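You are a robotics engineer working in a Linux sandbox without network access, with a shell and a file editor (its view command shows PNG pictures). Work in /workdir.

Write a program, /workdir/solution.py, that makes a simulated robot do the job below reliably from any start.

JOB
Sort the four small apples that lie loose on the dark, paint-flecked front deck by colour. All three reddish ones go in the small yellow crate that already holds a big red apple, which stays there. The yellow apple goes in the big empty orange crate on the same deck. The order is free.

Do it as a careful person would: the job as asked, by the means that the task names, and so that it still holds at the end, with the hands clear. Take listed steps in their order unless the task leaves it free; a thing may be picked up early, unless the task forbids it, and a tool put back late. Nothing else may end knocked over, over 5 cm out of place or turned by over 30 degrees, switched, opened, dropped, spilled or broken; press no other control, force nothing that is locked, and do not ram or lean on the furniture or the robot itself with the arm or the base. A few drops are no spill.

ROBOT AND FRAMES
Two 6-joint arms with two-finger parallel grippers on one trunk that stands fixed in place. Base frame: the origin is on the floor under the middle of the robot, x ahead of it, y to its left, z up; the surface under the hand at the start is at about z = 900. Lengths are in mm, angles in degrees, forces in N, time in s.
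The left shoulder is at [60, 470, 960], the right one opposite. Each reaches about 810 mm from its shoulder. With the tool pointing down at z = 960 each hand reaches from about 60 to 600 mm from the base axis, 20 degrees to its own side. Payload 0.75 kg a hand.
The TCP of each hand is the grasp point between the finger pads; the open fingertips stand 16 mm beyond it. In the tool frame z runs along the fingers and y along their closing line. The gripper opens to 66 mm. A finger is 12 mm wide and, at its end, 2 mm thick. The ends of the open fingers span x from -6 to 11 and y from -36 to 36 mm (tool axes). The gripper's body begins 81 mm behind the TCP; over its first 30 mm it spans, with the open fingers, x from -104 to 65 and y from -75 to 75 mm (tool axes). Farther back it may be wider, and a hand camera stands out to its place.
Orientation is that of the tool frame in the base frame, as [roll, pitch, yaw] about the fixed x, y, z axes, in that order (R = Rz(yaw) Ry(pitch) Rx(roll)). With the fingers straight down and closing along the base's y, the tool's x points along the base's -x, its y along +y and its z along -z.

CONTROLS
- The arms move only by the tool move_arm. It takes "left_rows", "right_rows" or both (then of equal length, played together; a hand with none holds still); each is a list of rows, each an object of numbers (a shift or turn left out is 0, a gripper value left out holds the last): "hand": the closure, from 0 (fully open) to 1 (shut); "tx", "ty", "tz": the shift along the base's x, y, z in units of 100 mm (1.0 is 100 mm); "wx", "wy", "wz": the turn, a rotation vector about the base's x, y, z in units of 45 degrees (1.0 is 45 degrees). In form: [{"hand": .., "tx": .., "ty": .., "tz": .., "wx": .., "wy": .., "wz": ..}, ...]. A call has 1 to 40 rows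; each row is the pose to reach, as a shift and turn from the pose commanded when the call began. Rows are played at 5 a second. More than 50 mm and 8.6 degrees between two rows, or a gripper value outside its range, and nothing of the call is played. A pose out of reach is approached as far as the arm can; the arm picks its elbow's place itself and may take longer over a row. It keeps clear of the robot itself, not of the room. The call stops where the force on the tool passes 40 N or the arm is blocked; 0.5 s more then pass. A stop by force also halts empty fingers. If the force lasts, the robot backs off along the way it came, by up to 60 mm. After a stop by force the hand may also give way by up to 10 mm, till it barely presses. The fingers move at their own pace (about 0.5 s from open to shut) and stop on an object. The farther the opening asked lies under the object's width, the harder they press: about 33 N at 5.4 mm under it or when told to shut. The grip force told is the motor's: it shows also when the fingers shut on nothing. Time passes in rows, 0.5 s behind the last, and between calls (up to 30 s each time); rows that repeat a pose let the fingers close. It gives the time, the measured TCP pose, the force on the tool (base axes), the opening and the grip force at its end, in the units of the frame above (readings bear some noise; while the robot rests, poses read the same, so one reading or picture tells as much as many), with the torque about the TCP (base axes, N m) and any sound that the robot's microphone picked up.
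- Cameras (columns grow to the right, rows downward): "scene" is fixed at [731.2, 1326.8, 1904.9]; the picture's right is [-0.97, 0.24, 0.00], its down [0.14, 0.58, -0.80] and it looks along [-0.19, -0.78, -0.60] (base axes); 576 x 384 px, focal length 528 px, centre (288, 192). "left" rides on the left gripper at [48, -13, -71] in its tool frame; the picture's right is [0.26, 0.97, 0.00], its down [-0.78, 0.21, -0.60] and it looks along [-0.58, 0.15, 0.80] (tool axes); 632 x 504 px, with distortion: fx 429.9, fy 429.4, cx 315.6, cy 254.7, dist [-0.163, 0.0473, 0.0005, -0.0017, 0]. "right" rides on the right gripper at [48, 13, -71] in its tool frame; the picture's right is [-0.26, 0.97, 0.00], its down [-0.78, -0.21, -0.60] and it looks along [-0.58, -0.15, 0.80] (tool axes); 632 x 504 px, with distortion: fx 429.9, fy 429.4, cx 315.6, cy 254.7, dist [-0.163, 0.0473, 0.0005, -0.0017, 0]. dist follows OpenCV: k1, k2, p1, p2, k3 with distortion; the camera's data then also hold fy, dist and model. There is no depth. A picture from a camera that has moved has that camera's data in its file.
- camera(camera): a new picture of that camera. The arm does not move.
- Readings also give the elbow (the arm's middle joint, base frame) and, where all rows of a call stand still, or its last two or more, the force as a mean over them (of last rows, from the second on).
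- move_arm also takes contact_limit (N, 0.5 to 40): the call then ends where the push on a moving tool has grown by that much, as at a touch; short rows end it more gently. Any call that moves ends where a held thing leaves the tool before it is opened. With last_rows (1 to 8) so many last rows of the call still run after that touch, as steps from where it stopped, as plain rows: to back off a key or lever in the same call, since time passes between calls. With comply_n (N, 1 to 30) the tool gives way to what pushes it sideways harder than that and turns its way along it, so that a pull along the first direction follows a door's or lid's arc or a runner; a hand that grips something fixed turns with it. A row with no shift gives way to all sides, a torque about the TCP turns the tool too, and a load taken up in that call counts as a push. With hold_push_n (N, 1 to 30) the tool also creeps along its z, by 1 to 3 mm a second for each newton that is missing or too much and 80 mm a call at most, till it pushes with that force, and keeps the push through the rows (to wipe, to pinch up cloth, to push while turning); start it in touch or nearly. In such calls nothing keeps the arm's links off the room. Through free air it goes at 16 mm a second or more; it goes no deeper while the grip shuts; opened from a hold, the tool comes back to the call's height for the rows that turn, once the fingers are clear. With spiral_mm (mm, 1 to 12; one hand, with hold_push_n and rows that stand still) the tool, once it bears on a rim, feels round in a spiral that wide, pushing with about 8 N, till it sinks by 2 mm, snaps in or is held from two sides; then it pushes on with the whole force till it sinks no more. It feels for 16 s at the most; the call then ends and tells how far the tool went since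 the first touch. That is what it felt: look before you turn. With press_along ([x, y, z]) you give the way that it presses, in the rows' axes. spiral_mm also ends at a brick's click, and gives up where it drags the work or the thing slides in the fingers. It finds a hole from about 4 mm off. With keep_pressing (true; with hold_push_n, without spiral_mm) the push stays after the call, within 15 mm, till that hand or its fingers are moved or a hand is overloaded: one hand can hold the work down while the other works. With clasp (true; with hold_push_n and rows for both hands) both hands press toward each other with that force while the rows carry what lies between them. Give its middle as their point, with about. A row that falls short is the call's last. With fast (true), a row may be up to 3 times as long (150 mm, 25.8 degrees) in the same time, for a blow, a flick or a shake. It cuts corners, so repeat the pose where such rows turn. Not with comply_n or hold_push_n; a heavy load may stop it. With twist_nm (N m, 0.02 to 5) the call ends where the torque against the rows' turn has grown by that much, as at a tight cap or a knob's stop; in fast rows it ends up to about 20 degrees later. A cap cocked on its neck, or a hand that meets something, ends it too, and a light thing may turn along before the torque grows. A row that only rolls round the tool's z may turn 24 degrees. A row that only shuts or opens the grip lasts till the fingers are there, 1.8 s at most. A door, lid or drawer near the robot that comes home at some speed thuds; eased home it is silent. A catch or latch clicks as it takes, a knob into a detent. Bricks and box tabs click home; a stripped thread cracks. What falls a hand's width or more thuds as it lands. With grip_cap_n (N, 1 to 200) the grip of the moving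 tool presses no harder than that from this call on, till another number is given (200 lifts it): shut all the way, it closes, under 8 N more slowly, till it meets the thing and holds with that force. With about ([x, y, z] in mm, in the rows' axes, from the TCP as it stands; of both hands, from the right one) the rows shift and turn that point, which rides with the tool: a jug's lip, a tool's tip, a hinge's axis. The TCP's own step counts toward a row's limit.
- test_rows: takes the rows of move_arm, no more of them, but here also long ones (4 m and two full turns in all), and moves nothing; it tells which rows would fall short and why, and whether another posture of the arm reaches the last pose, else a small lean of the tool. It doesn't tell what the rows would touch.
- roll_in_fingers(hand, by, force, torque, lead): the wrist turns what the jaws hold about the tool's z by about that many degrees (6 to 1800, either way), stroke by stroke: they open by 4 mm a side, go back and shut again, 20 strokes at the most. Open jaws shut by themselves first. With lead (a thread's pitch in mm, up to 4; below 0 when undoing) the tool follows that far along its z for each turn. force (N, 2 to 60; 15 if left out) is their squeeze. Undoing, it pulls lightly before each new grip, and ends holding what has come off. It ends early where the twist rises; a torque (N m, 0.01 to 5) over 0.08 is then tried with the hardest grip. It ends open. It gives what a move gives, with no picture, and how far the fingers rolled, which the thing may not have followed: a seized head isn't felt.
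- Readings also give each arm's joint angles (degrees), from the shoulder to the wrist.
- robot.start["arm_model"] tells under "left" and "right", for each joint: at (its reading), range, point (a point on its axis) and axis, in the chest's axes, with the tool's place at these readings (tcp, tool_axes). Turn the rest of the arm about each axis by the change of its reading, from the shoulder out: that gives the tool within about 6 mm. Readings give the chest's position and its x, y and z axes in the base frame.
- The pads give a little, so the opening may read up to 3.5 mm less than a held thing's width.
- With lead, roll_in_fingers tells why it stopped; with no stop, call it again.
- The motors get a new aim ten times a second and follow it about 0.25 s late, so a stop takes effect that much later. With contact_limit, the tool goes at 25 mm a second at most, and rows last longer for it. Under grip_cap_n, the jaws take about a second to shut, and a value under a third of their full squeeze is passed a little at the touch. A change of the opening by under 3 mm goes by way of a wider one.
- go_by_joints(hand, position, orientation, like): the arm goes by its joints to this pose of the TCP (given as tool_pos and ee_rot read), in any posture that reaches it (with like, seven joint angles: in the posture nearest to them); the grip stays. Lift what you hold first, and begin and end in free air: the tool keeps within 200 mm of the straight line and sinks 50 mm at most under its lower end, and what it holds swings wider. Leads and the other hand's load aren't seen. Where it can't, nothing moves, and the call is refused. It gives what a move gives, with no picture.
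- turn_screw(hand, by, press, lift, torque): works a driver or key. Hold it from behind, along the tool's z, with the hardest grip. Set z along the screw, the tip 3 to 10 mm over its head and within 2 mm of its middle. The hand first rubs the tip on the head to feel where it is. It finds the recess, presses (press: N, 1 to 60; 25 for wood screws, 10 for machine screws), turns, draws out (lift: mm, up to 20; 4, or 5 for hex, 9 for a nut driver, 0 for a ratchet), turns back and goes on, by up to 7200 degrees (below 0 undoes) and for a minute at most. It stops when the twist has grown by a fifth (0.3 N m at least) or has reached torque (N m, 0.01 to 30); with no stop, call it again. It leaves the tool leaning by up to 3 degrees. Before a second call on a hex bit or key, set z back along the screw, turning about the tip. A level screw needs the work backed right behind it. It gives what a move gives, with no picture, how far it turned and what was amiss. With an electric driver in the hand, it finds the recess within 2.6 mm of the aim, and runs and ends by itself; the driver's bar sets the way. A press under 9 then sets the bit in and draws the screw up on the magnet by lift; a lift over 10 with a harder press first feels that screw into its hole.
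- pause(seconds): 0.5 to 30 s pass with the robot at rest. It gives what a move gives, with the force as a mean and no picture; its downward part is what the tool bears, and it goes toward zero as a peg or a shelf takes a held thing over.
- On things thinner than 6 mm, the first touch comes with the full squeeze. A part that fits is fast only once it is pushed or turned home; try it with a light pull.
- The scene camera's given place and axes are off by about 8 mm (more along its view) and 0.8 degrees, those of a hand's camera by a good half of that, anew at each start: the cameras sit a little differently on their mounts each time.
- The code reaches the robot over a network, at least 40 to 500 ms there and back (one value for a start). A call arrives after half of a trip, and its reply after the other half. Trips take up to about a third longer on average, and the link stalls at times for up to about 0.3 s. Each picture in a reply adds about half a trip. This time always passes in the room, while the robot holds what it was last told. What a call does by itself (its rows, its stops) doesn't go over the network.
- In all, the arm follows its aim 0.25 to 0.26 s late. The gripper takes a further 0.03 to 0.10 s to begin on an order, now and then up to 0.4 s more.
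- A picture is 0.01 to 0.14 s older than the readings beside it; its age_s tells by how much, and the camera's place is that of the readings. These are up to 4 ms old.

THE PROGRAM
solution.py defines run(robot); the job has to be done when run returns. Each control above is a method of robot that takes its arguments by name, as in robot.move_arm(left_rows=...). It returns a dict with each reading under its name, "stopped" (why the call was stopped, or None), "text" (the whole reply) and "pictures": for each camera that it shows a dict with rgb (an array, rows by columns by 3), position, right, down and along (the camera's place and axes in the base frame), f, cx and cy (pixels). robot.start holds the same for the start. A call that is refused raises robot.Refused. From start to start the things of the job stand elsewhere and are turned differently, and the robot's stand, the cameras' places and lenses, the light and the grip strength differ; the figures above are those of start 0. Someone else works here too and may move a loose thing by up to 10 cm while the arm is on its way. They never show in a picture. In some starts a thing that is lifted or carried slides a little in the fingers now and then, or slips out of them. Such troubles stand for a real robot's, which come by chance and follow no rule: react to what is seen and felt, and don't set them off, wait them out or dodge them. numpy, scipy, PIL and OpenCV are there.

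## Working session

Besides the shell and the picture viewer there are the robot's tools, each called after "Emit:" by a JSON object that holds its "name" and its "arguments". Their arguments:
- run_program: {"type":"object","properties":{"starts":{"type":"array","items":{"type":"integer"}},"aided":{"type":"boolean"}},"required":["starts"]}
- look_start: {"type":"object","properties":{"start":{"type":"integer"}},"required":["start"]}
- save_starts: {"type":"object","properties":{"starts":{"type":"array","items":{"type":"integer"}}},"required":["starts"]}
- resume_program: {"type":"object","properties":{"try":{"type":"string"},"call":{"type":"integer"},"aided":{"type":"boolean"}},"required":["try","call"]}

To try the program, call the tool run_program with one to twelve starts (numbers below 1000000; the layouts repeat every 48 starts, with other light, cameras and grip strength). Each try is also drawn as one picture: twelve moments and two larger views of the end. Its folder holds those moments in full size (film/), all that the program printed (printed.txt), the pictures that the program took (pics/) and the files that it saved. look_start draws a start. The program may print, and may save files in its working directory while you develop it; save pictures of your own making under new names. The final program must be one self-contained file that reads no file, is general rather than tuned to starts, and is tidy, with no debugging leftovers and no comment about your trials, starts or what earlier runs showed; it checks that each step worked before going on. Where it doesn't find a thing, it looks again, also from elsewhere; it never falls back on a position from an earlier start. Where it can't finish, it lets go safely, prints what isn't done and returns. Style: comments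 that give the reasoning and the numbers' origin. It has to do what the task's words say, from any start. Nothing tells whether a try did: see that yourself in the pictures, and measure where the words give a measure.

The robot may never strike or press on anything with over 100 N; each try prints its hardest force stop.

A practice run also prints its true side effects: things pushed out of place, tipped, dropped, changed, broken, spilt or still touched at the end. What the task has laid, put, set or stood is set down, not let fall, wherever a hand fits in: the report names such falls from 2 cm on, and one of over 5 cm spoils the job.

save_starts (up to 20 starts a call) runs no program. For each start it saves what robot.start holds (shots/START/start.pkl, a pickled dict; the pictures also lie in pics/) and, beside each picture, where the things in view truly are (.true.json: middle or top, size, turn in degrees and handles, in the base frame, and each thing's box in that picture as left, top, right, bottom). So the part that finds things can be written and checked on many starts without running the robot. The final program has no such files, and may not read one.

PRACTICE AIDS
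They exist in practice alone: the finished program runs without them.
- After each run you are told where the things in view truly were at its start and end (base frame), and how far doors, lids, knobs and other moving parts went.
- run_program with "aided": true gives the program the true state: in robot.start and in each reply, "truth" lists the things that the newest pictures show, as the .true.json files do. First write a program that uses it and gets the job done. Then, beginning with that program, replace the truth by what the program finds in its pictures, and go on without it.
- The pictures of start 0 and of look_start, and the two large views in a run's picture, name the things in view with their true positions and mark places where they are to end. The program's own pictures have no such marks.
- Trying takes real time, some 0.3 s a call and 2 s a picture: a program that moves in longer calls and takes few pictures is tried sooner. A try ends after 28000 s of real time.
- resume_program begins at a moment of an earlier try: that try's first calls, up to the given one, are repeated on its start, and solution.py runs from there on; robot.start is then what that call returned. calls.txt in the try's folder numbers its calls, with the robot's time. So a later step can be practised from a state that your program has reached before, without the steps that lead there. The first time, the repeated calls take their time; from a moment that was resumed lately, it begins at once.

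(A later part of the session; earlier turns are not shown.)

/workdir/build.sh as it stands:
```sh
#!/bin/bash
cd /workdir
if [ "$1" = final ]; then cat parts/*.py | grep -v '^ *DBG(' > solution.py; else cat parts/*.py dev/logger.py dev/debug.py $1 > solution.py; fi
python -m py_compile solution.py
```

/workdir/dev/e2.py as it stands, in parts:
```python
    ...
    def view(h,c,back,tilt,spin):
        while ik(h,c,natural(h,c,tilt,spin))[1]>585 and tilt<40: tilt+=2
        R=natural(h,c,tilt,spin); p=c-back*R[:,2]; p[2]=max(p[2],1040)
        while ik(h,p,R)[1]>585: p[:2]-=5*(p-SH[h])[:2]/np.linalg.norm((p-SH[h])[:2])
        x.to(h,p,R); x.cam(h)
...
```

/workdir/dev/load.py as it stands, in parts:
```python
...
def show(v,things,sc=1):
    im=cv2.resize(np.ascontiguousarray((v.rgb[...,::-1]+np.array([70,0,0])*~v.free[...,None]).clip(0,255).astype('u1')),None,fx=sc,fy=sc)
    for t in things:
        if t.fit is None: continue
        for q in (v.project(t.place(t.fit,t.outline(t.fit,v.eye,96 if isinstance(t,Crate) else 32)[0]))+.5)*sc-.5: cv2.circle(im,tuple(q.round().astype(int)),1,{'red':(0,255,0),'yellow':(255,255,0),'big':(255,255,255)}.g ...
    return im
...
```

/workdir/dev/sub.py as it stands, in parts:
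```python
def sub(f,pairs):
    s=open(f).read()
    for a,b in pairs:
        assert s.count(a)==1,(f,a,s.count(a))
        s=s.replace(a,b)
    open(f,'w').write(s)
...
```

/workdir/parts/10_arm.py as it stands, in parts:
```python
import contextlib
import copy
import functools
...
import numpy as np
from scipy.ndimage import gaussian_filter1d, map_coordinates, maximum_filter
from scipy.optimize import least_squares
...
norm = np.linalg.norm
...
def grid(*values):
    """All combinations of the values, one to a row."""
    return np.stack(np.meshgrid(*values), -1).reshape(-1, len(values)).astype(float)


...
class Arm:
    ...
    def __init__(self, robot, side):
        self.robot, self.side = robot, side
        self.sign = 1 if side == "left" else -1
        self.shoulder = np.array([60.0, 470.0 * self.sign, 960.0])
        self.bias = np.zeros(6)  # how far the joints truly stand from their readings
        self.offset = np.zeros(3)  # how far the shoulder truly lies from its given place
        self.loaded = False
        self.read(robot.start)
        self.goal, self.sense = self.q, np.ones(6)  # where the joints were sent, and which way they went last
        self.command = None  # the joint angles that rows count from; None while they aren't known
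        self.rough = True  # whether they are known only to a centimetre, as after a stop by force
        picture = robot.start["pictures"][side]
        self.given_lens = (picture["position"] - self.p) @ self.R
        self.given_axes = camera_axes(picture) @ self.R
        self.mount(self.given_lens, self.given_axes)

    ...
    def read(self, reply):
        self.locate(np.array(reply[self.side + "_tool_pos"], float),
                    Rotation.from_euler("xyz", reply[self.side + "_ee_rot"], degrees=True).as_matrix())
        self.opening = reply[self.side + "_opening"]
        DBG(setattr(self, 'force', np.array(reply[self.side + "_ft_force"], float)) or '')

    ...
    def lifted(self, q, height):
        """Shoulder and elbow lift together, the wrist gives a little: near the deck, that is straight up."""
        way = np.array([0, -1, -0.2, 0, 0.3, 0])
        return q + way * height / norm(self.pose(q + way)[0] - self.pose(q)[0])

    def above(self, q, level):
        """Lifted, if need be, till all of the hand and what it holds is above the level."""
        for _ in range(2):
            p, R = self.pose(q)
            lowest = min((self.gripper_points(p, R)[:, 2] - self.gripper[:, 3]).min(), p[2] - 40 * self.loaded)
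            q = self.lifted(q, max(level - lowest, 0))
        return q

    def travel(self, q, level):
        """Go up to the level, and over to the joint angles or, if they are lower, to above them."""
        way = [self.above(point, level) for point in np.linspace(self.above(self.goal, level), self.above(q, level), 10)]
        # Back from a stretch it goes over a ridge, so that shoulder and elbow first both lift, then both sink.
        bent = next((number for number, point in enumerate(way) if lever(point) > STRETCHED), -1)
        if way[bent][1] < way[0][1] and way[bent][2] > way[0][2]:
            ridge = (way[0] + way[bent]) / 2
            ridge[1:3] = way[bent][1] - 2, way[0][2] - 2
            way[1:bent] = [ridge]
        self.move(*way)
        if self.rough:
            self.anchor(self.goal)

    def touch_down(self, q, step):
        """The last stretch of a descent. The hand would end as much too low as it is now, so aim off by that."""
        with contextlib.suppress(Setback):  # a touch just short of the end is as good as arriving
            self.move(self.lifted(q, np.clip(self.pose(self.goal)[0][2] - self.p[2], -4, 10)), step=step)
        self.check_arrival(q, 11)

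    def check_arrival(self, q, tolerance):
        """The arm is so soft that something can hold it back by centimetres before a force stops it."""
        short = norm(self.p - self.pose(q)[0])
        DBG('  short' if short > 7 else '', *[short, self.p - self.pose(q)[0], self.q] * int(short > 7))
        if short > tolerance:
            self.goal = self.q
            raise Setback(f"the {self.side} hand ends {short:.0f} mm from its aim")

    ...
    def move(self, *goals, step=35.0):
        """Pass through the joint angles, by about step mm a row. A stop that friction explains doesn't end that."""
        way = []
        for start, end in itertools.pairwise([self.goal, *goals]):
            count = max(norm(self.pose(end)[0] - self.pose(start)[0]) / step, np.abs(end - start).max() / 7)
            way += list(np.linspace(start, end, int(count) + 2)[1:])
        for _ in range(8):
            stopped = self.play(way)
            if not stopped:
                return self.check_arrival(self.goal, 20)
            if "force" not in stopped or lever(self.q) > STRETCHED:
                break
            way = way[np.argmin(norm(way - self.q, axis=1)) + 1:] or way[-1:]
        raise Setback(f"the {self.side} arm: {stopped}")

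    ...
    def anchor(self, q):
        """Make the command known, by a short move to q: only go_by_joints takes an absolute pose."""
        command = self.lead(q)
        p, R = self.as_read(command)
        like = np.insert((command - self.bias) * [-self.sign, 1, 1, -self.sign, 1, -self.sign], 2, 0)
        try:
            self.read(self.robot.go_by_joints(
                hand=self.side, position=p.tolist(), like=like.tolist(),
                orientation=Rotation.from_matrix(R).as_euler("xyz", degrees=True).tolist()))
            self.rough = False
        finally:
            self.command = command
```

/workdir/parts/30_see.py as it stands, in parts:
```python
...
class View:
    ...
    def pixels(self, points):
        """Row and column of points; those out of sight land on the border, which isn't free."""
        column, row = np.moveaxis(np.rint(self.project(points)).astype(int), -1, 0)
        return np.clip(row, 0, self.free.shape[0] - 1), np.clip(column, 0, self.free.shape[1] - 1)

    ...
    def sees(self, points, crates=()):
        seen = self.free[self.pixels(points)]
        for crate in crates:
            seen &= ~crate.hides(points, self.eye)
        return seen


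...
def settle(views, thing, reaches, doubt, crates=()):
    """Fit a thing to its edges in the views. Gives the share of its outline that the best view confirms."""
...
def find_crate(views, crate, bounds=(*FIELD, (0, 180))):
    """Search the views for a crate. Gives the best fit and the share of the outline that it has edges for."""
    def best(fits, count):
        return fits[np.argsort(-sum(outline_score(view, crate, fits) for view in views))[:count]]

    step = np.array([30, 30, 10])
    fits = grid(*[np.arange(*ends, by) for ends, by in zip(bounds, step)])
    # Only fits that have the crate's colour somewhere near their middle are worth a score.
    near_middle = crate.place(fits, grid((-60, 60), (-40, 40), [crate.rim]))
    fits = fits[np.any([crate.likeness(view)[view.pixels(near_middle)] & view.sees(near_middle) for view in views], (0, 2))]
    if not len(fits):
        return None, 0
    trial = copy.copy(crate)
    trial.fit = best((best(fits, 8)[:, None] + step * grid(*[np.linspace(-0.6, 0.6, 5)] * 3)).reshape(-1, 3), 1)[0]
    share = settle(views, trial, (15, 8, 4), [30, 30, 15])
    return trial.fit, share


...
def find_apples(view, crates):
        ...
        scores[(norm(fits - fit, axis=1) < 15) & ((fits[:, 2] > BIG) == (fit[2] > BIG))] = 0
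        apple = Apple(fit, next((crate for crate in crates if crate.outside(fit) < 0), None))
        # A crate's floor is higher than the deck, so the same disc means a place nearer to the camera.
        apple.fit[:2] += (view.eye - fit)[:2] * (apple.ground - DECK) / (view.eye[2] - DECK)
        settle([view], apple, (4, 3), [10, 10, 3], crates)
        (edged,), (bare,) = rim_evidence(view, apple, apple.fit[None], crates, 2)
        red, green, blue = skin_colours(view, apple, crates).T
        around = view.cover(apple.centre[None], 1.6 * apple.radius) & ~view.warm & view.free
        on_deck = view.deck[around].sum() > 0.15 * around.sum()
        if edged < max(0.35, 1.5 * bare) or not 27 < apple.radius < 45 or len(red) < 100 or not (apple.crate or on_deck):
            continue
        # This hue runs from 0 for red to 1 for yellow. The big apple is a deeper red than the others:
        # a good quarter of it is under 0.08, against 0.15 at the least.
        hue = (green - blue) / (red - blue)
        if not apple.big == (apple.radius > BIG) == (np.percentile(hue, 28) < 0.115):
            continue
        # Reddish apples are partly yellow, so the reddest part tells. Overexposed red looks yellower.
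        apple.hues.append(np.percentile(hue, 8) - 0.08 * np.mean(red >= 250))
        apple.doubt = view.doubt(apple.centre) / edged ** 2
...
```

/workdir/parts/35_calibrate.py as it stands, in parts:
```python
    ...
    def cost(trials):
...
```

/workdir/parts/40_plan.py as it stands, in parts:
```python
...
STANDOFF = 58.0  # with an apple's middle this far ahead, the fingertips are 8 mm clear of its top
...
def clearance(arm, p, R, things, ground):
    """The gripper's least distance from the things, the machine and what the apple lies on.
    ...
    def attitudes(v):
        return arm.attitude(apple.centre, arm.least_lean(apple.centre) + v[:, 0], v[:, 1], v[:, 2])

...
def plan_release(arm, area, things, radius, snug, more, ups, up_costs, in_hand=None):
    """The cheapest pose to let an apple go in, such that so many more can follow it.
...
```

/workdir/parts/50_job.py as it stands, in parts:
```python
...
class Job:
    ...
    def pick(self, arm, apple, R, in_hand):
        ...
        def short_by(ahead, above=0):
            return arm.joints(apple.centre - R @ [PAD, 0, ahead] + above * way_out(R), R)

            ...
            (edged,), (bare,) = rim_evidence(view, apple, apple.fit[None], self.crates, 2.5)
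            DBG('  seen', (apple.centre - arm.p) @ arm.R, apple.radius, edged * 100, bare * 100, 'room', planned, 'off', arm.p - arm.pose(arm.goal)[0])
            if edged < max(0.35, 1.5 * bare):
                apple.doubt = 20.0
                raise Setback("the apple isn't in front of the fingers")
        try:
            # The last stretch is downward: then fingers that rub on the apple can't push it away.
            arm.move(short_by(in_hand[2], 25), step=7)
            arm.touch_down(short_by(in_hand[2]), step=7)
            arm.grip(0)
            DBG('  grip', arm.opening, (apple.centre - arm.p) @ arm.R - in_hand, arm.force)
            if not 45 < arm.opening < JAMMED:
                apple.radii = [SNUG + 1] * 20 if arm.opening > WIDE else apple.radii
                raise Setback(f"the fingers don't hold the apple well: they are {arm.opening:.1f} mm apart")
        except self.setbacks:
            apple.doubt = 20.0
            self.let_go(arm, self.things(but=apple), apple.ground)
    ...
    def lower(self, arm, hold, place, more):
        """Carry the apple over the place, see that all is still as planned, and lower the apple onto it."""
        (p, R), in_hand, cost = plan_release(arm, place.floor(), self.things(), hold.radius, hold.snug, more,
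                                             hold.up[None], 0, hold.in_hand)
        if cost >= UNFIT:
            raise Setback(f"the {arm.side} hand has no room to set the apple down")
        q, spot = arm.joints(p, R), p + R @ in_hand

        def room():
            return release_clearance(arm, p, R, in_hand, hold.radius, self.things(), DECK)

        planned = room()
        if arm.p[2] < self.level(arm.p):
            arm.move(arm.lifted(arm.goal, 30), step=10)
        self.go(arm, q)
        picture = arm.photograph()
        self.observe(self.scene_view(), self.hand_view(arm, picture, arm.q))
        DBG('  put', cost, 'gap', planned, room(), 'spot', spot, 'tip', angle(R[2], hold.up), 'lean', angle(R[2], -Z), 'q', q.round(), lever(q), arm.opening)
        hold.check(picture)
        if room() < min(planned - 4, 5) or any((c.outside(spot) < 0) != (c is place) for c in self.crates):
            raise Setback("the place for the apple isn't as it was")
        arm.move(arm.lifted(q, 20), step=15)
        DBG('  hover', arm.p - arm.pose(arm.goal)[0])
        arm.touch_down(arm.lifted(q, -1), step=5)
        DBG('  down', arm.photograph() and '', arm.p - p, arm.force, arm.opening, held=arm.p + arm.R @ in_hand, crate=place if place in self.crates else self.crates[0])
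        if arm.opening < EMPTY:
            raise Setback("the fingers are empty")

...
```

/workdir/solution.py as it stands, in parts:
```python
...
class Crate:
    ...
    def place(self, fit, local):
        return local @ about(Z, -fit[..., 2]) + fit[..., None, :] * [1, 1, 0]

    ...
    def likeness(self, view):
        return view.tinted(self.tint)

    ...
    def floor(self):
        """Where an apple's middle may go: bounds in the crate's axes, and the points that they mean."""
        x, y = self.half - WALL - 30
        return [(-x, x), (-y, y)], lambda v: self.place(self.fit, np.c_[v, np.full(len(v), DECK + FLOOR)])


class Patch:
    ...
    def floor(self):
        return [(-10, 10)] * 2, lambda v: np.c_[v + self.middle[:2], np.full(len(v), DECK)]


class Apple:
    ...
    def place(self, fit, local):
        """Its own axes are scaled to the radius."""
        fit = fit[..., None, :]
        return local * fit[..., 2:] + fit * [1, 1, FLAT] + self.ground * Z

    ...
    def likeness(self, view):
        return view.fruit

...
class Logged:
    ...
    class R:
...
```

View /workdir/runs/016_start97/film/07_360s.png

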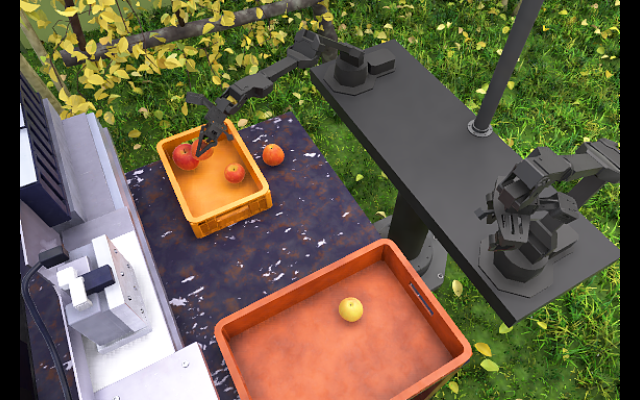

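```bash
cd /workdir && cat dev/sub.py && python - <<'E'
import sys; sys.path.insert(0,'dev')
def rep(f,a,b):
    s=open(f).read(); assert s.count(a)==1,(f,a,s.count(a)); open(f,'w').write(s.replace(a,b))
rep('parts/10_arm.py','def touch_down(self, q, step):','def touch_down(self, q, step, tolerance):')
rep('parts/10_arm.py','self.check_arrival(q, 11)','self.check_arrival(q, tolerance)')
rep('parts/50_job.py','arm.touch_down(short_by(in_hand[2]), step=7)','arm.touch_down(short_by(in_hand[2]), step=7, tolerance=11)')
rep('parts/50_job.py','''        arm.touch_down(arm.lifted(q, -1), step=5)
''','''        # A tilted apple on a sagging arm meets the ground up to 15 mm early; a rim or another apple, much earlier.
        arm.touch_down(arm.lifted(q, -1), step=5, tolerance=19)
''')
rep('parts/10_arm.py','import contextlib\n','''"""Sort the loose apples: the three reddish ones into the yellow crate, the yellow one into the orange crate.

1. The scene camera finds the crates and apples. There is no depth, but all of them rest on the deck
   or on a crate's floor, so their outlines tell where they are.
2. The hands truly lie some degrees from where they are read. Each looks at its crate from four
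   postures, and the errors of joints and cameras are fitted so that all pictures agree.
3. For each apple, a grasp and a release are planned together, clear of the walls and the other
   apples. The hand aims anew from its pictures as it closes in, and sets the apple on the crate's floor.
4. Each step is checked by the fingers' opening, by where the hand has got to and by new pictures. What
   doesn't work out raises a Setback, and the job goes on from what the cameras then show.

Lengths are in mm and angles in degrees, in the base frame unless another is named.
"""

import contextlib
''')
E
./build.sh final && awk 'length>120{print FILENAME": "FNR": "length}' solution.py; python -m pyflakes solution.py 2>&1 | head; grep -n DBG solution.py; grep -n -i "start [0-9]\|trial\|earlier run\|debug" solution.py
```

```text
def sub(f,pairs):
    s=open(f).read()
    for a,b in pairs:
        assert s.count(a)==1,(f,a,s.count(a))
        s=s.replace(a,b)
    open(f,'w').write(s)
def between(f,a,b,new):
    s=open(f).read();assert s.count(a)==1,(a,s.count(a));i=s.index(a);j=s.index(b,i+1)
    open(f,'w').write(s[:i]+new+s[j:])
solution.py: 252: 121
solution.py: 629: 123
solution.py: 673: 124
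solution.py: 741: 121
solution.py: 922: 122
solution.py: 1288: 121
python3.13: No module named pyflakes
676:    trial = copy.copy(crate)
677:    trial.fit = best((best(fits, 8)[:, None] + step * grid(*[np.linspace(-0.6, 0.6, 5)] * 3)).reshape(-1, 3), 1)[0]
678:    share = settle(views, trial, (15, 8, 4), [30, 30, 15])
679:    return trial.fit, share
861:    def cost(trials):
862:        total = (norm(trials[:, 3:], axis=1) / 100) ** 2
864:            eye, axes = arm.camera(q, np.pad(trials, [(0, 0), (3, 4)]))
```

```bash
cd /workdir && for n in 252 629 673 741 922 1288; do sed -n ${n}p solution.py; done; awk 'length==120{print FNR}' solution.py | wc -l
python - <<'E'
import ast,re
src=open('/workdir/solution.py').read(); t=ast.parse(src)
names=set()
for n in ast.walk(t):
    if isinstance(n,(ast.FunctionDef,ast.ClassDef)): names.add(n.name)
    elif isinstance(n,ast.Name) and isinstance(n.ctx,ast.Store): names.add(n.id)
    elif isinstance(n,ast.Attribute) and isinstance(n.ctx,ast.Store): names.add(n.attr)
    elif isinstance(n,ast.alias): names.add((n.asname or n.name))
for n in sorted(names):
    if len(re.findall(r'\b'+re.escape(n)+r'\b',src))<2: print('once',n)
for f in ast.walk(t):
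    if isinstance(f,ast.FunctionDef):
        st={n.id for n in ast.walk(f) if isinstance(n,ast.Name) and isinstance(n.ctx,ast.Store)}|{a.arg for a in f.args.args}
        ld={n.id for n in ast.walk(f) if isinstance(n,ast.Name) and isinstance(n.ctx,ast.Load)}
        if st-ld-{'_','self'}: print(f.name,st-ld-{'_','self'})
E
```

```text
        way = [self.above(point, level) for point in np.linspace(self.above(self.goal, level), self.above(q, level), 10)]
    like, warm, seen = thing.likeness(view)[view.pixels(across)], view.warm[view.pixels(across)], view.sees(across, crates)
    fits = fits[np.any([crate.likeness(view)[view.pixels(near_middle)] & view.sees(near_middle) for view in views], (0, 2))]
        if edged < max(0.35, 1.5 * bare) or not 27 < apple.radius < 45 or len(red) < 100 or not (apple.crate or on_deck):
    return np.min([clearance(arm, p - back * R[..., 2], R, near, apple.ground) for back in (0, 20, 40, STANDOFF)], axis=0)
        release, in_hand, cost = plan_release(arm, goal.floor(), things, apple.girth, snug, more, attitudes[:, 2], costs)
3
once maximum_filter
```

```bash
cd /workdir && python - <<'E'
import sys; sys.path.insert(0,'dev')
from sub import *
sub('parts/10_arm.py',[(', map_coordinates, maximum_filter',', map_coordinates'),
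('''        way = [self.above(point, level) for point in np.linspace(self.above(self.goal, level), self.above(q, level), 10)]
''','''        straight = np.linspace(self.above(self.goal, level), self.above(q, level), 10)
        way = [self.above(point, level) for point in straight]
''')])
sub('parts/30_see.py',[('''    like, warm, seen = thing.likeness(view)[view.pixels(across)], view.warm[view.pixels(across)], view.sees(across, crates)
''','''    pixels = view.pixels(across)
    like, warm, seen = thing.likeness(view)[pixels], view.warm[pixels], view.sees(across, crates)
'''),
('''    near_middle = crate.place(fits, grid((-60, 60), (-40, 40), [crate.rim]))
    fits = fits[np.any([crate.likeness(view)[view.pixels(near_middle)] & view.sees(near_middle) for view in views], (0, 2))]
''','''    inner = crate.place(fits, grid((-60, 60), (-40, 40), [crate.rim]))
    fits = fits[np.any([crate.likeness(view)[view.pixels(inner)] & view.sees(inner) for view in views], (0, 2))]
'''),
('''    trial = copy.copy(crate)
    trial.fit = best(''','''    found = copy.copy(crate)
    found.fit = best('''),
('''    share = settle(views, trial, (15, 8, 4), [30, 30, 15])
    return trial.fit, share''','''    share = settle(views, found, (15, 8, 4), [30, 30, 15])
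    return found.fit, share'''),
('''        on_deck = view.deck[around].sum() > 0.15 * around.sum()
        if edged < max(0.35, 1.5 * bare) or not 27 < apple.radius < 45 or len(red) < 100 or not (apple.crate or on_deck):
''','''        on_deck = apple.crate or view.deck[around].sum() > 0.15 * around.sum()
        if edged < max(0.35, 1.5 * bare) or not 27 < apple.radius < 45 or len(red) < 100 or not on_deck:
''')])
sub('parts/35_calibrate.py',[('''    def cost(trials):
        total = (norm(trials[:, 3:], axis=1) / 100) ** 2''','''    def cost(guesses):
        total = (norm(guesses[:, 3:], axis=1) / 100) ** 2'''),('np.pad(trials,','np.pad(guesses,')])
sub('parts/40_plan.py',[('''    return np.min([clearance(arm, p - back * R[..., 2], R, near, apple.ground) for back in (0, 20, 40, STANDOFF)], axis=0)
''','''    way = [p - back * R[..., 2] for back in (0, 20, 40, STANDOFF)]
    return np.min([clearance(arm, point, R, near, apple.ground) for point in way], axis=0)
''')])
sub('parts/50_job.py',[('''        release, in_hand, cost = plan_release(arm, goal.floor(), things, apple.girth, snug, more, attitudes[:, 2], costs)
''','''        release, in_hand, cost = plan_release(arm, goal.floor(), things, apple.girth, snug, more,
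                                              attitudes[:, 2], costs)
''')])
E
./build.sh final && awk 'length>120{print FILENAME": "FNR": "length}' solution.py; ./build.sh
```

```text
(no output)
```

Emit:
{"name": "run_program", "arguments": {"starts": [97,145,148,150,153,155,159,163,20,21,22,23], "aided": false}}

```text
start 97: the program ran to its end; ended at 421 s after 172 calls; force stops 1, the hardest at 40 N; side effects: none; picture: runs/017_start97/film.png
truly, at the start (base frame, mm): undersized apple middle [502.0, -78.0, 929.0], turned 161.0 degrees; yellow picking crate middle [729.0, -170.0, 942.0], turned 90.0 degrees; undersized apple middle [502.0, -302.0, 929.0], turned -71.0 degrees; undersized apple middle [532.0, -169.0, 931.0], turned 6.0 degrees; undersized apple middle [517.0, 39.0, 927.0], turned -83.0 degrees; crate middle [646.0, 463.0, 950.0], turned -179.0 degrees; apple middle [779.0, -271.0, 945.0], turned 90.0 degrees
truly, at the end (base frame, mm): undersized apple middle [756.0, -80.0, 934.0], turned -157.0 degrees; yellow picking crate middle [728.0, -172.0, 942.0], turned 90.0 degrees; undersized apple middle [687.0, -242.0, 936.0], turned -138.0 degrees; undersized apple middle [747.0, -161.0, 938.0], turned 52.0 degrees; undersized apple middle [674.0, 469.0, 934.0], turned -41.0 degrees; crate middle [646.0, 463.0, 950.0], turned -179.0 degrees; apple middle [778.0, -273.0, 945.0], turned 90.0 degrees
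the apple has slid by 9 mm in the fingers
the right arm: out of reach
All four apples are sorted.

start 145: the program ran to its end; ended at 404 s after 166 calls; force stops 2, the hardest at 40 N; side effects: none; picture: runs/017_start145/film.png
truly, at the start (base frame, mm): undersized apple middle [502.0, -78.0, 929.0], turned 161.0 degrees; yellow picking crate middle [729.0, -170.0, 942.0], turned 90.0 degrees; undersized apple middle [502.0, -302.0, 929.0], turned -71.0 degrees; undersized apple middle [532.0, -169.0, 931.0], turned 6.0 degrees; undersized apple middle [517.0, 39.0, 927.0], turned -83.0 degrees; crate middle [646.0, 463.0, 950.0], turned -179.0 degrees; apple middle [779.0, -271.0, 945.0], turned 90.0 degrees
truly, at the end (base frame, mm): undersized apple middle [674.0, -285.0, 936.0], turned 93.0 degrees; yellow picking crate middle [729.0, -170.0, 942.0], turned 90.0 degrees; undersized apple middle [754.0, -168.0, 936.0], turned -71.0 degrees; undersized apple middle [683.0, -199.0, 938.0], turned 27.0 degrees; undersized apple middle [605.0, 491.0, 934.0], turned -39.0 degrees; crate middle [646.0, 463.0, 950.0], turned -179.0 degrees; apple middle [779.0, -271.0, 945.0], turned 90.0 degrees
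the right arm: out of reach
the right arm: out of reach
All four apples are sorted.

start 148: the program ran to its end; ended at 450 s after 170 calls; force stops 0; side effects: none; picture: runs/017_start148/film.png
truly, at the start (base frame, mm): undersized apple middle [417.0, -137.0, 929.0], turned 103.0 degrees; yellow picking crate middle [722.0, -198.0, 942.0], turned 55.0 degrees; undersized apple middle [444.0, -309.0, 929.0], turned 99.0 degrees; undersized apple middle [452.0, -222.0, 931.0], turned 90.0 degrees; undersized apple middle [425.0, -40.0, 927.0], turned -138.0 degrees; crate middle [663.0, 356.0, 950.0], turned 71.0 degrees; apple middle [705.0, -309.0, 945.0], turned 55.0 degrees
truly, at the end (base frame, mm): undersized apple middle [738.0, -195.0, 936.0], turned 164.0 degrees; yellow picking crate middle [721.0, -198.0, 942.0], turned 55.0 degrees; undersized apple middle [679.0, -163.0, 935.0], turned -3.0 degrees; undersized apple middle [656.0, -244.0, 938.0], turned 6.0 degrees; undersized apple middle [634.0, 262.0, 934.0], turned -98.0 degrees; crate middle [663.0, 356.0, 950.0], turned 70.0 degrees; apple middle [705.0, -310.0, 945.0], turned 55.0 degrees
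the apple has slid by 7 mm in the fingers
All four apples are sorted.

start 150: the program ran to its end; ended at 436 s after 162 calls; force stops 0; side effects: none; picture: runs/017_start150/film.png
truly, at the start (base frame, mm): undersized apple middle [497.0, -171.0, 929.0], turned 73.0 degrees; yellow picking crate middle [729.0, -227.0, 942.0], turned 71.0 degrees; undersized apple middle [490.0, -381.0, 929.0], turned 90.0 degrees; undersized apple middle [470.0, -287.0, 931.0], turned 160.0 degrees; undersized apple middle [501.0, -46.0, 927.0], turned 70.0 degrees; crate middle [480.0, 249.0, 950.0], turned -10.0 degrees; apple middle [743.0, -338.0, 945.0], turned 71.0 degrees
truly, at the end (base frame, mm): undersized apple middle [734.0, -229.0, 936.0], turned 106.0 degrees; yellow picking crate middle [729.0, -227.0, 942.0], turned 71.0 degrees; undersized apple middle [659.0, -201.0, 936.0], turned 83.0 degrees; undersized apple middle [674.0, -296.0, 938.0], turned -175.0 degrees; undersized apple middle [538.0, 221.0, 934.0], turned 77.0 degrees; crate middle [480.0, 249.0, 950.0], turned -10.0 degrees; apple middle [743.0, -338.0, 945.0], turned 71.0 degrees
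All four apples are sorted.

start 153: the program ran to its end; ended at 450 s after 166 calls; force stops 0; side effects: none; picture: runs/017_start153/film.png
truly, at the start (base frame, mm): undersized apple middle [400.0, 7.0, 929.0], turned 53.0 degrees; yellow picking crate middle [683.0, -96.0, 942.0], turned 33.0 degrees; undersized apple middle [416.0, -212.0, 929.0], turned 148.0 degrees; undersized apple middle [407.0, -111.0, 931.0], turned -62.0 degrees; undersized apple middle [406.0, 128.0, 927.0], turned 128.0 degrees; crate middle [624.0, 473.0, 950.0], turned -100.0 degrees; apple middle [626.0, -193.0, 945.0], turned 33.0 degrees
truly, at the end (base frame, mm): undersized apple middle [692.0, -83.0, 936.0], turned 23.0 degrees; yellow picking crate middle [683.0, -96.0, 942.0], turned 33.0 degrees; undersized apple middle [630.0, -105.0, 936.0], turned 152.0 degrees; undersized apple middle [558.0, -121.0, 938.0], turned 58.0 degrees; undersized apple middle [589.0, 548.0, 934.0], turned 168.0 degrees; crate middle [624.0, 473.0, 950.0], turned -100.0 degrees; apple middle [627.0, -194.0, 945.0], turned 33.0 degrees
All four apples are sorted.

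start 155: the program ran to its end; ended at 385 s after 163 calls; force stops 0; side effects: none; picture: runs/017_start155/film.png
truly, at the start (base frame, mm): undersized apple middle [462.0, -11.0, 929.0], turned 83.0 degrees; yellow picking crate middle [692.0, -120.0, 942.0], turned 90.0 degrees; undersized apple middle [454.0, -257.0, 929.0], turned 21.0 degrees; undersized apple middle [465.0, -125.0, 931.0], turned 145.0 degrees; undersized apple middle [484.0, 97.0, 927.0], turned 56.0 degrees; crate middle [664.0, 383.0, 950.0], turned 0.0 degrees; apple middle [742.0, -221.0, 945.0], turned 90.0 degrees
truly, at the end (base frame, mm): undersized apple middle [687.0, -84.0, 936.0], turned 103.0 degrees; yellow picking crate middle [692.0, -120.0, 942.0], turned 90.0 degrees; undersized apple middle [679.0, -159.0, 935.0], turned -59.0 degrees; undersized apple middle [628.0, -206.0, 938.0], turned 25.0 degrees; undersized apple middle [549.0, 362.0, 934.0], turned 83.0 degrees; crate middle [664.0, 383.0, 950.0], turned 0.0 degrees; apple middle [741.0, -221.0, 945.0], turned 90.0 degrees
All four apples are sorted.

start 159: the program ran to its end; ended at 453 s after 165 calls; force stops 0; side effects: none; picture: runs/017_start159/film.png
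truly, at the start (base frame, mm): undersized apple middle [495.0, -14.0, 929.0], turned 61.0 degrees; yellow picking crate middle [710.0, -120.0, 942.0], turned 90.0 degrees; undersized apple middle [521.0, -243.0, 929.0], turned 32.0 degrees; undersized apple middle [489.0, -134.0, 931.0], turned 79.0 degrees; undersized apple middle [510.0, 119.0, 927.0], turned 81.0 degrees; crate middle [518.0, 360.0, 950.0], turned 2.0 degrees; apple middle [760.0, -221.0, 945.0], turned 90.0 degrees
truly, at the end (base frame, mm): undersized apple middle [701.0, -152.0, 935.0], turned -26.0 degrees; yellow picking crate middle [710.0, -120.0, 942.0], turned 90.0 degrees; undersized apple middle [638.0, -119.0, 936.0], turned 15.0 degrees; undersized apple middle [678.0, -225.0, 938.0], turned 8.0 degrees; undersized apple middle [524.0, 320.0, 934.0], turned -48.0 degrees; crate middle [518.0, 360.0, 950.0], turned 2.0 degrees; apple middle [760.0, -221.0, 945.0], turned 90.0 degrees
All four apples are sorted.

start 163: the program ran to its end; ended at 422 s after 163 calls; force stops 0; side effects: none; picture: runs/017_start163/film.png
truly, at the start (base frame, mm): undersized apple middle [340.0, 54.0, 929.0], turned -37.0 degrees; yellow picking crate middle [634.0, -20.0, 942.0], turned 49.0 degrees; undersized apple middle [344.0, -186.0, 929.0], turned 87.0 degrees; undersized apple middle [367.0, -67.0, 931.0], turned 11.0 degrees; undersized apple middle [363.0, 152.0, 927.0], turned -149.0 degrees; crate middle [518.0, 483.0, 950.0], turned 170.0 degrees; apple middle [605.0, -129.0, 945.0], turned 49.0 degrees
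truly, at the end (base frame, mm): undersized apple middle [659.0, -6.0, 936.0], turned -64.0 degrees; yellow picking crate middle [634.0, -20.0, 942.0], turned 49.0 degrees; undersized apple middle [587.0, -21.0, 936.0], turned 110.0 degrees; undersized apple middle [537.0, -68.0, 938.0], turned 81.0 degrees; undersized apple middle [405.0, 563.0, 934.0], turned -90.0 degrees; crate middle [518.0, 483.0, 950.0], turned 170.0 degrees; apple middle [605.0, -129.0, 945.0], turned 49.0 degrees
All four apples are sorted.

start 20: the program ran to its end; ended at 404 s after 159 calls; force stops 0; side effects: none; picture: runs/017_start20/film.png
truly, at the start (base frame, mm): undersized apple middle [414.0, -121.0, 929.0], turned 96.0 degrees; yellow picking crate middle [633.0, -204.0, 942.0], turned 83.0 degrees; undersized apple middle [418.0, -331.0, 929.0], turned 90.0 degrees; undersized apple middle [410.0, -238.0, 931.0], turned 53.0 degrees; undersized apple middle [432.0, -5.0, 927.0], turned 156.0 degrees; crate middle [419.0, 347.0, 950.0], turned 96.0 degrees; apple middle [670.0, -310.0, 945.0], turned 83.0 degrees
truly, at the end (base frame, mm): undersized apple middle [570.0, -265.0, 936.0], turned 53.0 degrees; yellow picking crate middle [633.0, -204.0, 942.0], turned 83.0 degrees; undersized apple middle [618.0, -217.0, 936.0], turned 77.0 degrees; undersized apple middle [654.0, -125.0, 938.0], turned 68.0 degrees; undersized apple middle [364.0, 455.0, 934.0], turned -155.0 degrees; crate middle [419.0, 347.0, 950.0], turned 96.0 degrees; apple middle [670.0, -310.0, 945.0], turned 83.0 degrees
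All four apples are sorted.

start 21: the program ran to its end; ended at 446 s after 162 calls; force stops 0; side effects: none; picture: runs/017_start21/film.png
truly, at the start (base frame, mm): undersized apple middle [502.0, -90.0, 929.0], turned -96.0 degrees; yellow picking crate middle [700.0, -170.0, 942.0], turned 90.0 degrees; undersized apple middle [469.0, -283.0, 929.0], turned -118.0 degrees; undersized apple middle [502.0, -180.0, 931.0], turned 90.0 degrees; undersized apple middle [472.0, 69.0, 927.0], turned 149.0 degrees; crate middle [673.0, 357.0, 950.0], turned -174.0 degrees; apple middle [750.0, -271.0, 945.0], turned 90.0 degrees
truly, at the end (base frame, mm): undersized apple middle [657.0, -255.0, 936.0], turned -169.0 degrees; yellow picking crate middle [700.0, -170.0, 942.0], turned 90.0 degrees; undersized apple middle [721.0, -174.0, 936.0], turned -118.0 degrees; undersized apple middle [651.0, -176.0, 938.0], turned 33.0 degrees; undersized apple middle [601.0, 377.0, 934.0], turned -176.0 degrees; crate middle [673.0, 357.0, 950.0], turned -174.0 degrees; apple middle [750.0, -271.0, 945.0], turned 90.0 degrees
All four apples are sorted.

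start 22: the program ran to its end; ended at 432 s after 167 calls; force stops 0; side effects: none; picture: runs/017_start22/film.png
truly, at the start (base frame, mm): undersized apple middle [410.0, -60.0, 929.0], turned 119.0 degrees; yellow picking crate middle [655.0, -106.0, 942.0], turned 68.0 degrees; undersized apple middle [392.0, -266.0, 929.0], turned 93.0 degrees; undersized apple middle [377.0, -158.0, 931.0], turned 148.0 degrees; undersized apple middle [407.0, 87.0, 927.0], turned -106.0 degrees; crate middle [597.0, 390.0, 950.0], turned 160.0 degrees; apple middle [664.0, -218.0, 945.0], turned 68.0 degrees
truly, at the end (base frame, mm): undersized apple middle [582.0, -169.0, 936.0], turned 118.0 degrees; yellow picking crate middle [655.0, -106.0, 942.0], turned 68.0 degrees; undersized apple middle [701.0, -91.0, 935.0], turned 112.0 degrees; undersized apple middle [638.0, -117.0, 938.0], turned -126.0 degrees; undersized apple middle [590.0, 375.0, 934.0], turned -63.0 degrees; crate middle [597.0, 390.0, 950.0], turned 160.0 degrees; apple middle [664.0, -218.0, 945.0], turned 68.0 degrees
All four apples are sorted.

start 23: the program ran to its end; ended at 414 s after 168 calls; force stops 2, the hardest at 40 N; side effects: none; picture: runs/017_start23/film.png
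truly, at the start (base frame, mm): undersized apple middle [372.0, -52.0, 929.0], turned 61.0 degrees; yellow picking crate middle [600.0, -136.0, 942.0], turned 90.0 degrees; undersized apple middle [399.0, -275.0, 929.0], turned -15.0 degrees; undersized apple middle [372.0, -148.0, 931.0], turned 167.0 degrees; undersized apple middle [379.0, 73.0, 927.0], turned -169.0 degrees; crate middle [527.0, 341.0, 950.0], turned -2.0 degrees; apple middle [650.0, -237.0, 945.0], turned 90.0 degrees
truly, at the end (base frame, mm): undersized apple middle [539.0, -203.0, 936.0], turned 8.0 degrees; yellow picking crate middle [600.0, -136.0, 942.0], turned 90.0 degrees; undersized apple middle [586.0, -154.0, 936.0], turned -1.0 degrees; undersized apple middle [558.0, -78.0, 938.0], turned -161.0 degrees; undersized apple middle [539.0, 374.0, 934.0], turned -126.0 degrees; crate middle [527.0, 341.0, 950.0], turned -2.0 degrees; apple middle [650.0, -237.0, 945.0], turned 90.0 degrees
All four apples are sorted.
```

```bash
cd /workdir && for s in 97 145 23; do echo == $s; grep -B2 -A2 "STOP\|SETBACK" runs/017_start$s/dbg.txt | cut -c1-330; done
```

```text
== 97
#86   held 
#91   put 3.4 gap 10.3 10.4 spot [ 747.5 -185.1  935.6] tip 7.4 lean 54.4 q [23. 56. 38.  0. 31. -2.] 126.1 48.2
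#91 SETBACK the apple has slid by 9 mm in the fingers [ 741.5 -184.5 1042.6] [-13.4  -4.4  -1.2] 48.2
#95   put 24.6 gap 4.5 4.5 spot [ 730.8 -141.4  946.8] tip 47.9 lean 57.3 q [25. 58. 35.  9. 30. 51.] 114.3 48.1
#96   hover [-1.8  0.6 -6.2]
--
#159   short 9.3 [-0.4 -0.   9.2] [24.  56.8 36.7  1.1 29.9 -7.5]
#160   down  [-0.8  0.2  8.5] [-9.9 -4.3  6.6] 61.8
#163   STOP stopped in row 1 (right hand): the force on the tool passed its limit at 40 N (the readings are from after the stop); the commanded pose is now the measured one [24.6 54.  35.   0.2 32.1 -6.8] 116.6 [-23.6 -11.   -4.9]
#164   loose? 57.0
#166   STOP out of reach [24.7 41.3 13.8 -2.  51.7 60.5] 72.0 [ 5.4  1.3 -4. ]
#166 SETBACK the right arm: out of reach [(array([ 296.1,  473.5, 1189.9]), array([10.1,  0.6, 10.3])), (array([ 683.1, -192.7, 1261.6]), array([ 5.4,  1.3, -4. ]))]
#167 map y@o[677. 468.  29.]±3 r@y[ 689. -243.   33.]±4 b@y[ 780. -282.   42.]±7 r@y[ 747. -164.   34.]±10 r@y[759. -74.  33.]±10
#172 map y@o[677. 468.  29.]±3 r@y[ 689. -243.   33.]±4 b@y[ 780. -282.   42.]±7 r@y[ 748. -160.   34.]±9 r@y[759. -74.  33.]±10
== 145
#92   hover [-1.4  0.6 -3.6]
#94   down  [-1.2  1.1  6.3] [-0.3 -0.4  7.5] 55.9
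#96   STOP stopped in row 6 (right hand): the force on the tool passed its limit at 40 N (the readings are from after the stop); the commanded pose is now the measured one [22.9 53.6 35.2  0.1 32.3  0.8] 117.4 [6.7 2.5 2. ]
#97   short 19.3 [ 0.2  0.1 19.3] [22.7 53.5 34.   0.5 32.9  0.3]
#98   STOP out of reach [22.9 40.1 15.  -1.1 51.7 67.2] 75.7 [ 8.1  2.6 -1. ]
#98 SETBACK the right arm: out of reach [(array([ 294.7,  473.4, 1188.6]), array([9.8, 0.4, 9.1])), (array([ 687.4, -207.3, 1265.7]), array([ 8.1,  2.6, -1. ]))]
#99 map r[503. -76.  31.]±6 r[ 533. -171.   33.]±5 y@o[609. 492.  30.]±4 b@y[ 785. -276.   42.]±8 r@y[ 755. -174.   31.]±10
#103 plan right red [502.6 -79.9  32. ] 32.0 snug False slant 0.7 cost 4.6 0.5 q [ 36.  38.  60.  17.  66. -49.]
--
#153   hover [-1.1  1.  -0.5]
#155   down  [-0.9  0.2 -0.5] [-23.4 -11.7  -1.4] 63.0
#158   STOP stopped in row 1 (right hand): the force on the tool passed its limit at 40 N (the readings are from after the stop); the commanded pose is now the measured one [  24.    49.4   32.9   -3.5   66.6 -157.5] 141.8 [-18.6  -7.6  -5.2]
#159   loose? 57.6
#161   STOP out of reach [ 24.1  41.1  15.1  -4.   74.5 -72.4] 96.6 [-3.  -2.3 -5.3]
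#161 SETBACK the right arm: out of reach [(array([ 294.7,  473.4, 1188.6]), array([9.8, 0.4, 9.1])), (array([ 656. , -217.5, 1184.2]), array([-3. , -2.3, -5.3]))]
#162 map y@o[609. 492.  30.]±4 r@y[ 758. -172.   32.]±5 b@y[ 783. -277.   42.]±8 r@y[ 686. -201.   34.]±10 r@y[ 663. -283.   28.]±10
#166 map y@o[609. 492.  30.]±4 r@y[ 758. -172.   32.]±5 b@y[ 783. -277.   42.]±8 r@y[ 686. -201.   34.]±10 r@y[ 663. -283.   28.]±10
== 23
#153   down  [ 1.  -2.6 -1.1] [3.5 3.1 5.4] 62.3
#156   loose? 57.0
#157   STOP stopped in row 1 (right hand): the force on the tool passed its limit at 40 N (the readings are from after the stop); the commanded pose is now the measured one [  43.    45.    38.5  -14.7   75.9 -134.8] 160.1 [-20.4 -17.6  -8.4]
#160   STOP stopped in row 16 (right hand): the force on the tool passed its limit at 40 N (the readings are from after the stop); the commanded pose is now the measured one [36.3 36.8 31.1 -1.5 84.9 34.3] 146.9 [4.6 2.5 4.8]
#162   short 10.4 [-1.9  0.2 10.2] [ 32.7  26.9  42.8   5.4  78.7 145.8]
#165 map y@o[542. 373.  29.]±3 r@y[ 586. -156.   33.]±4 r@y[557. -81.  33.]±4 r@y[ 539. -206.   31.]±4 b@y[ 654. -237.   41.]±6
```

View /workdir/runs/017_start23/film.png

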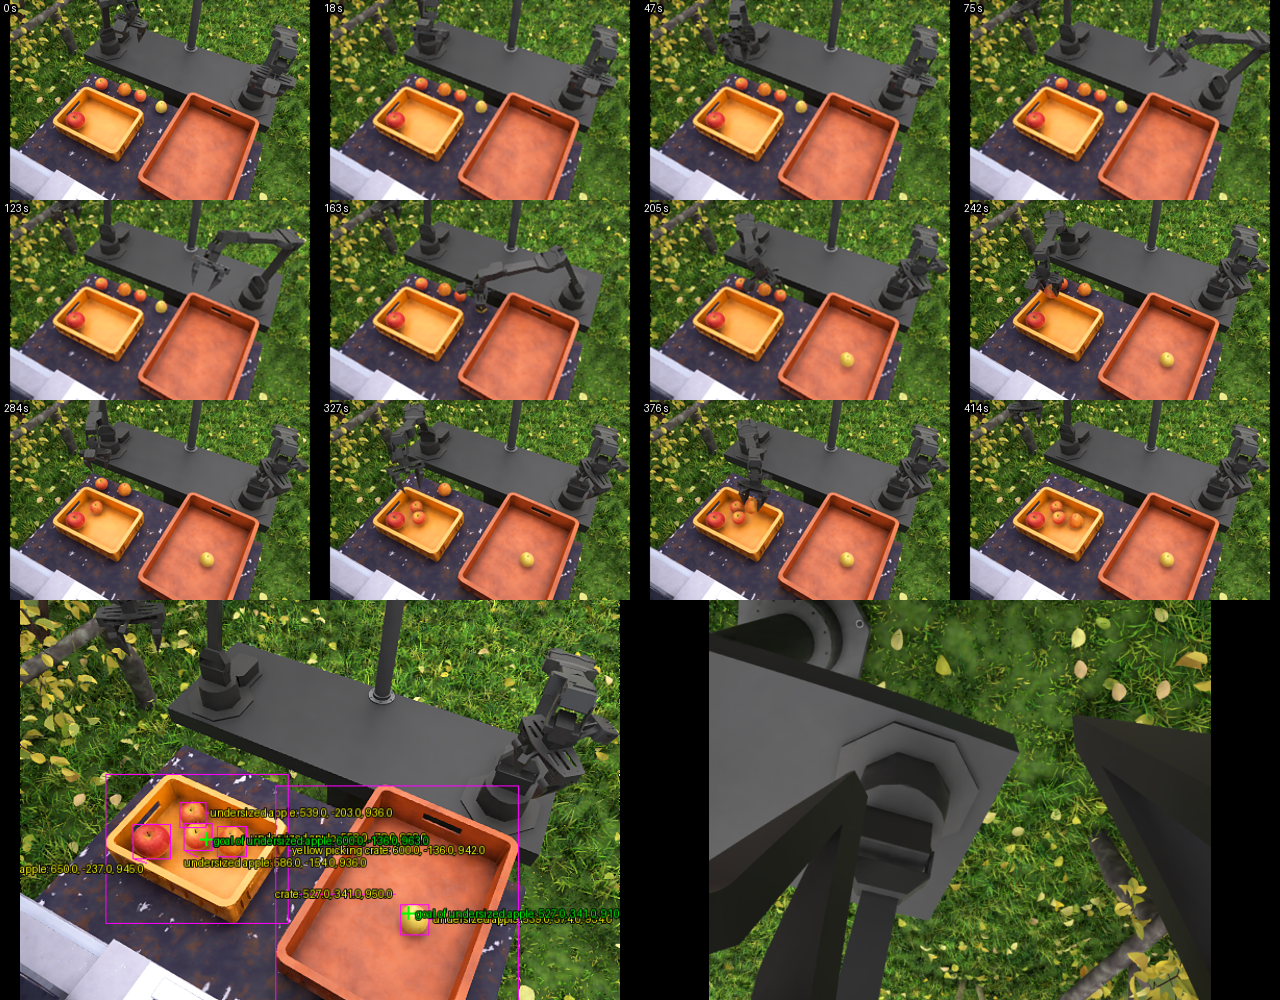

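```bash
cd /workdir && python - <<'E'
import sys; sys.path.insert(0,'dev')
from sub import *
sub('parts/10_arm.py',[
('self.rough = True  # whether they are known only to a centimetre, as after a stop by force','self.rough = False  # whether they are known only to a centimetre or two, as after a stop by force'),
('''        straight = np.linspace(''','''        if self.rough:
            self.move(self.above(self.goal, level))
            self.anchor(self.goal)
        straight = np.linspace('''),
('return self.check_arrival(self.goal, 20)','return self.check_arrival(self.goal, 30 if self.rough else 20)'),
('''            self.read(self.robot.go_by_joints(
                hand=self.side, position=p.tolist(), like=like.tolist(),
                orientation=Rotation.from_matrix(R).as_euler("xyz", degrees=True).tolist()))
            self.rough = False
        finally:
            self.command = command
''','''XX'''),
('''        try:
XX''','''        self.command, self.rough = command, True
        reply = self.robot.go_by_joints(hand=self.side, position=p.tolist(), like=like.tolist(),
                                        orientation=Rotation.from_matrix(R).as_euler("xyz", degrees=True).tolist())
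        self.read(reply)
        self.rough = bool(reply["stopped"])
''')])
E
tail -12 parts/10_arm.py; ./build.sh
python - <<'E'
import pickle
log,_=pickle.load(open('/workdir/runs/017_start145/log.pkl','rb'))
for i,(n,k,o) in enumerate(log):
    if n=='go_by_joints': print(i,o['stopped'],k['position'],o[k['hand']+'_tool_pos'])
print(log[98][2]['text'][-700:])
E
```

```text
        return stopped

    def anchor(self, q):
        """Make the command known, by a short move to q: only go_by_joints takes an absolute pose."""
        command = self.lead(q)
        p, R = self.as_read(command)
        like = np.insert((command - self.bias) * [-self.sign, 1, 1, -self.sign, 1, -self.sign], 2, 0)
        self.command, self.rough = command, True
        reply = self.robot.go_by_joints(hand=self.side, position=p.tolist(), like=like.tolist(),
                                        orientation=Rotation.from_matrix(R).as_euler("xyz", degrees=True).tolist())
        self.read(reply)
        self.rough = bool(reply["stopped"])
1 None [257.60294575329357, 133.37320403598082, 1209.841151739324] [262.0, 125.1, 1192.2]
4 None [243.76833146860295, -156.80780540410586, 1208.9783615205993] [249.0, -149.4, 1191.6]
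100 None [660.3026835415186, -214.20163301098802, 1321.0945782633519] [674.6, -206.3, 1287.4]
163 None [637.0856914564176, -220.75965783608166, 1235.0020045269623] [647.1, -214.9, 1205.6]
s: [-0.1, -18.5, 0.0, 84.1, -0.8, 116.2, 131.4]
left_elbow: [21.2, 470.0, 1263.0]
right_tool_pos: [683.0, -203.2, 1270.3]
right_ee_rot: [107.0, 26.3, 120.7]
right_ft_force: [8.1, 2.6, -1.0]
right_moment: [-0.28, 0.36, -0.07]
right_opening: 66.0
right_finger_force: 0.1
right_joint angles: [23.2, 41.0, 0.0, 13.2, -0.3, 51.0, 62.9]
right_elbow: [282.1, -375.0, 1147.1]
right hand out of reach, approached as far as the arm can: row 13 (row 13: the arm is stretched; short by 12.0 mm and 3.0 degrees)
right joints allow a turn about the tool's z of: [110.0, -230.0]
chest position: [-0.1, -0.0, 960.1]
chest axes: [[1.0, 0.0, 0.0], [0.0, 1.0, 0.0], [0.0, 0.0, 1.0]]
stops so far: 1, the hardest at 40 N
```

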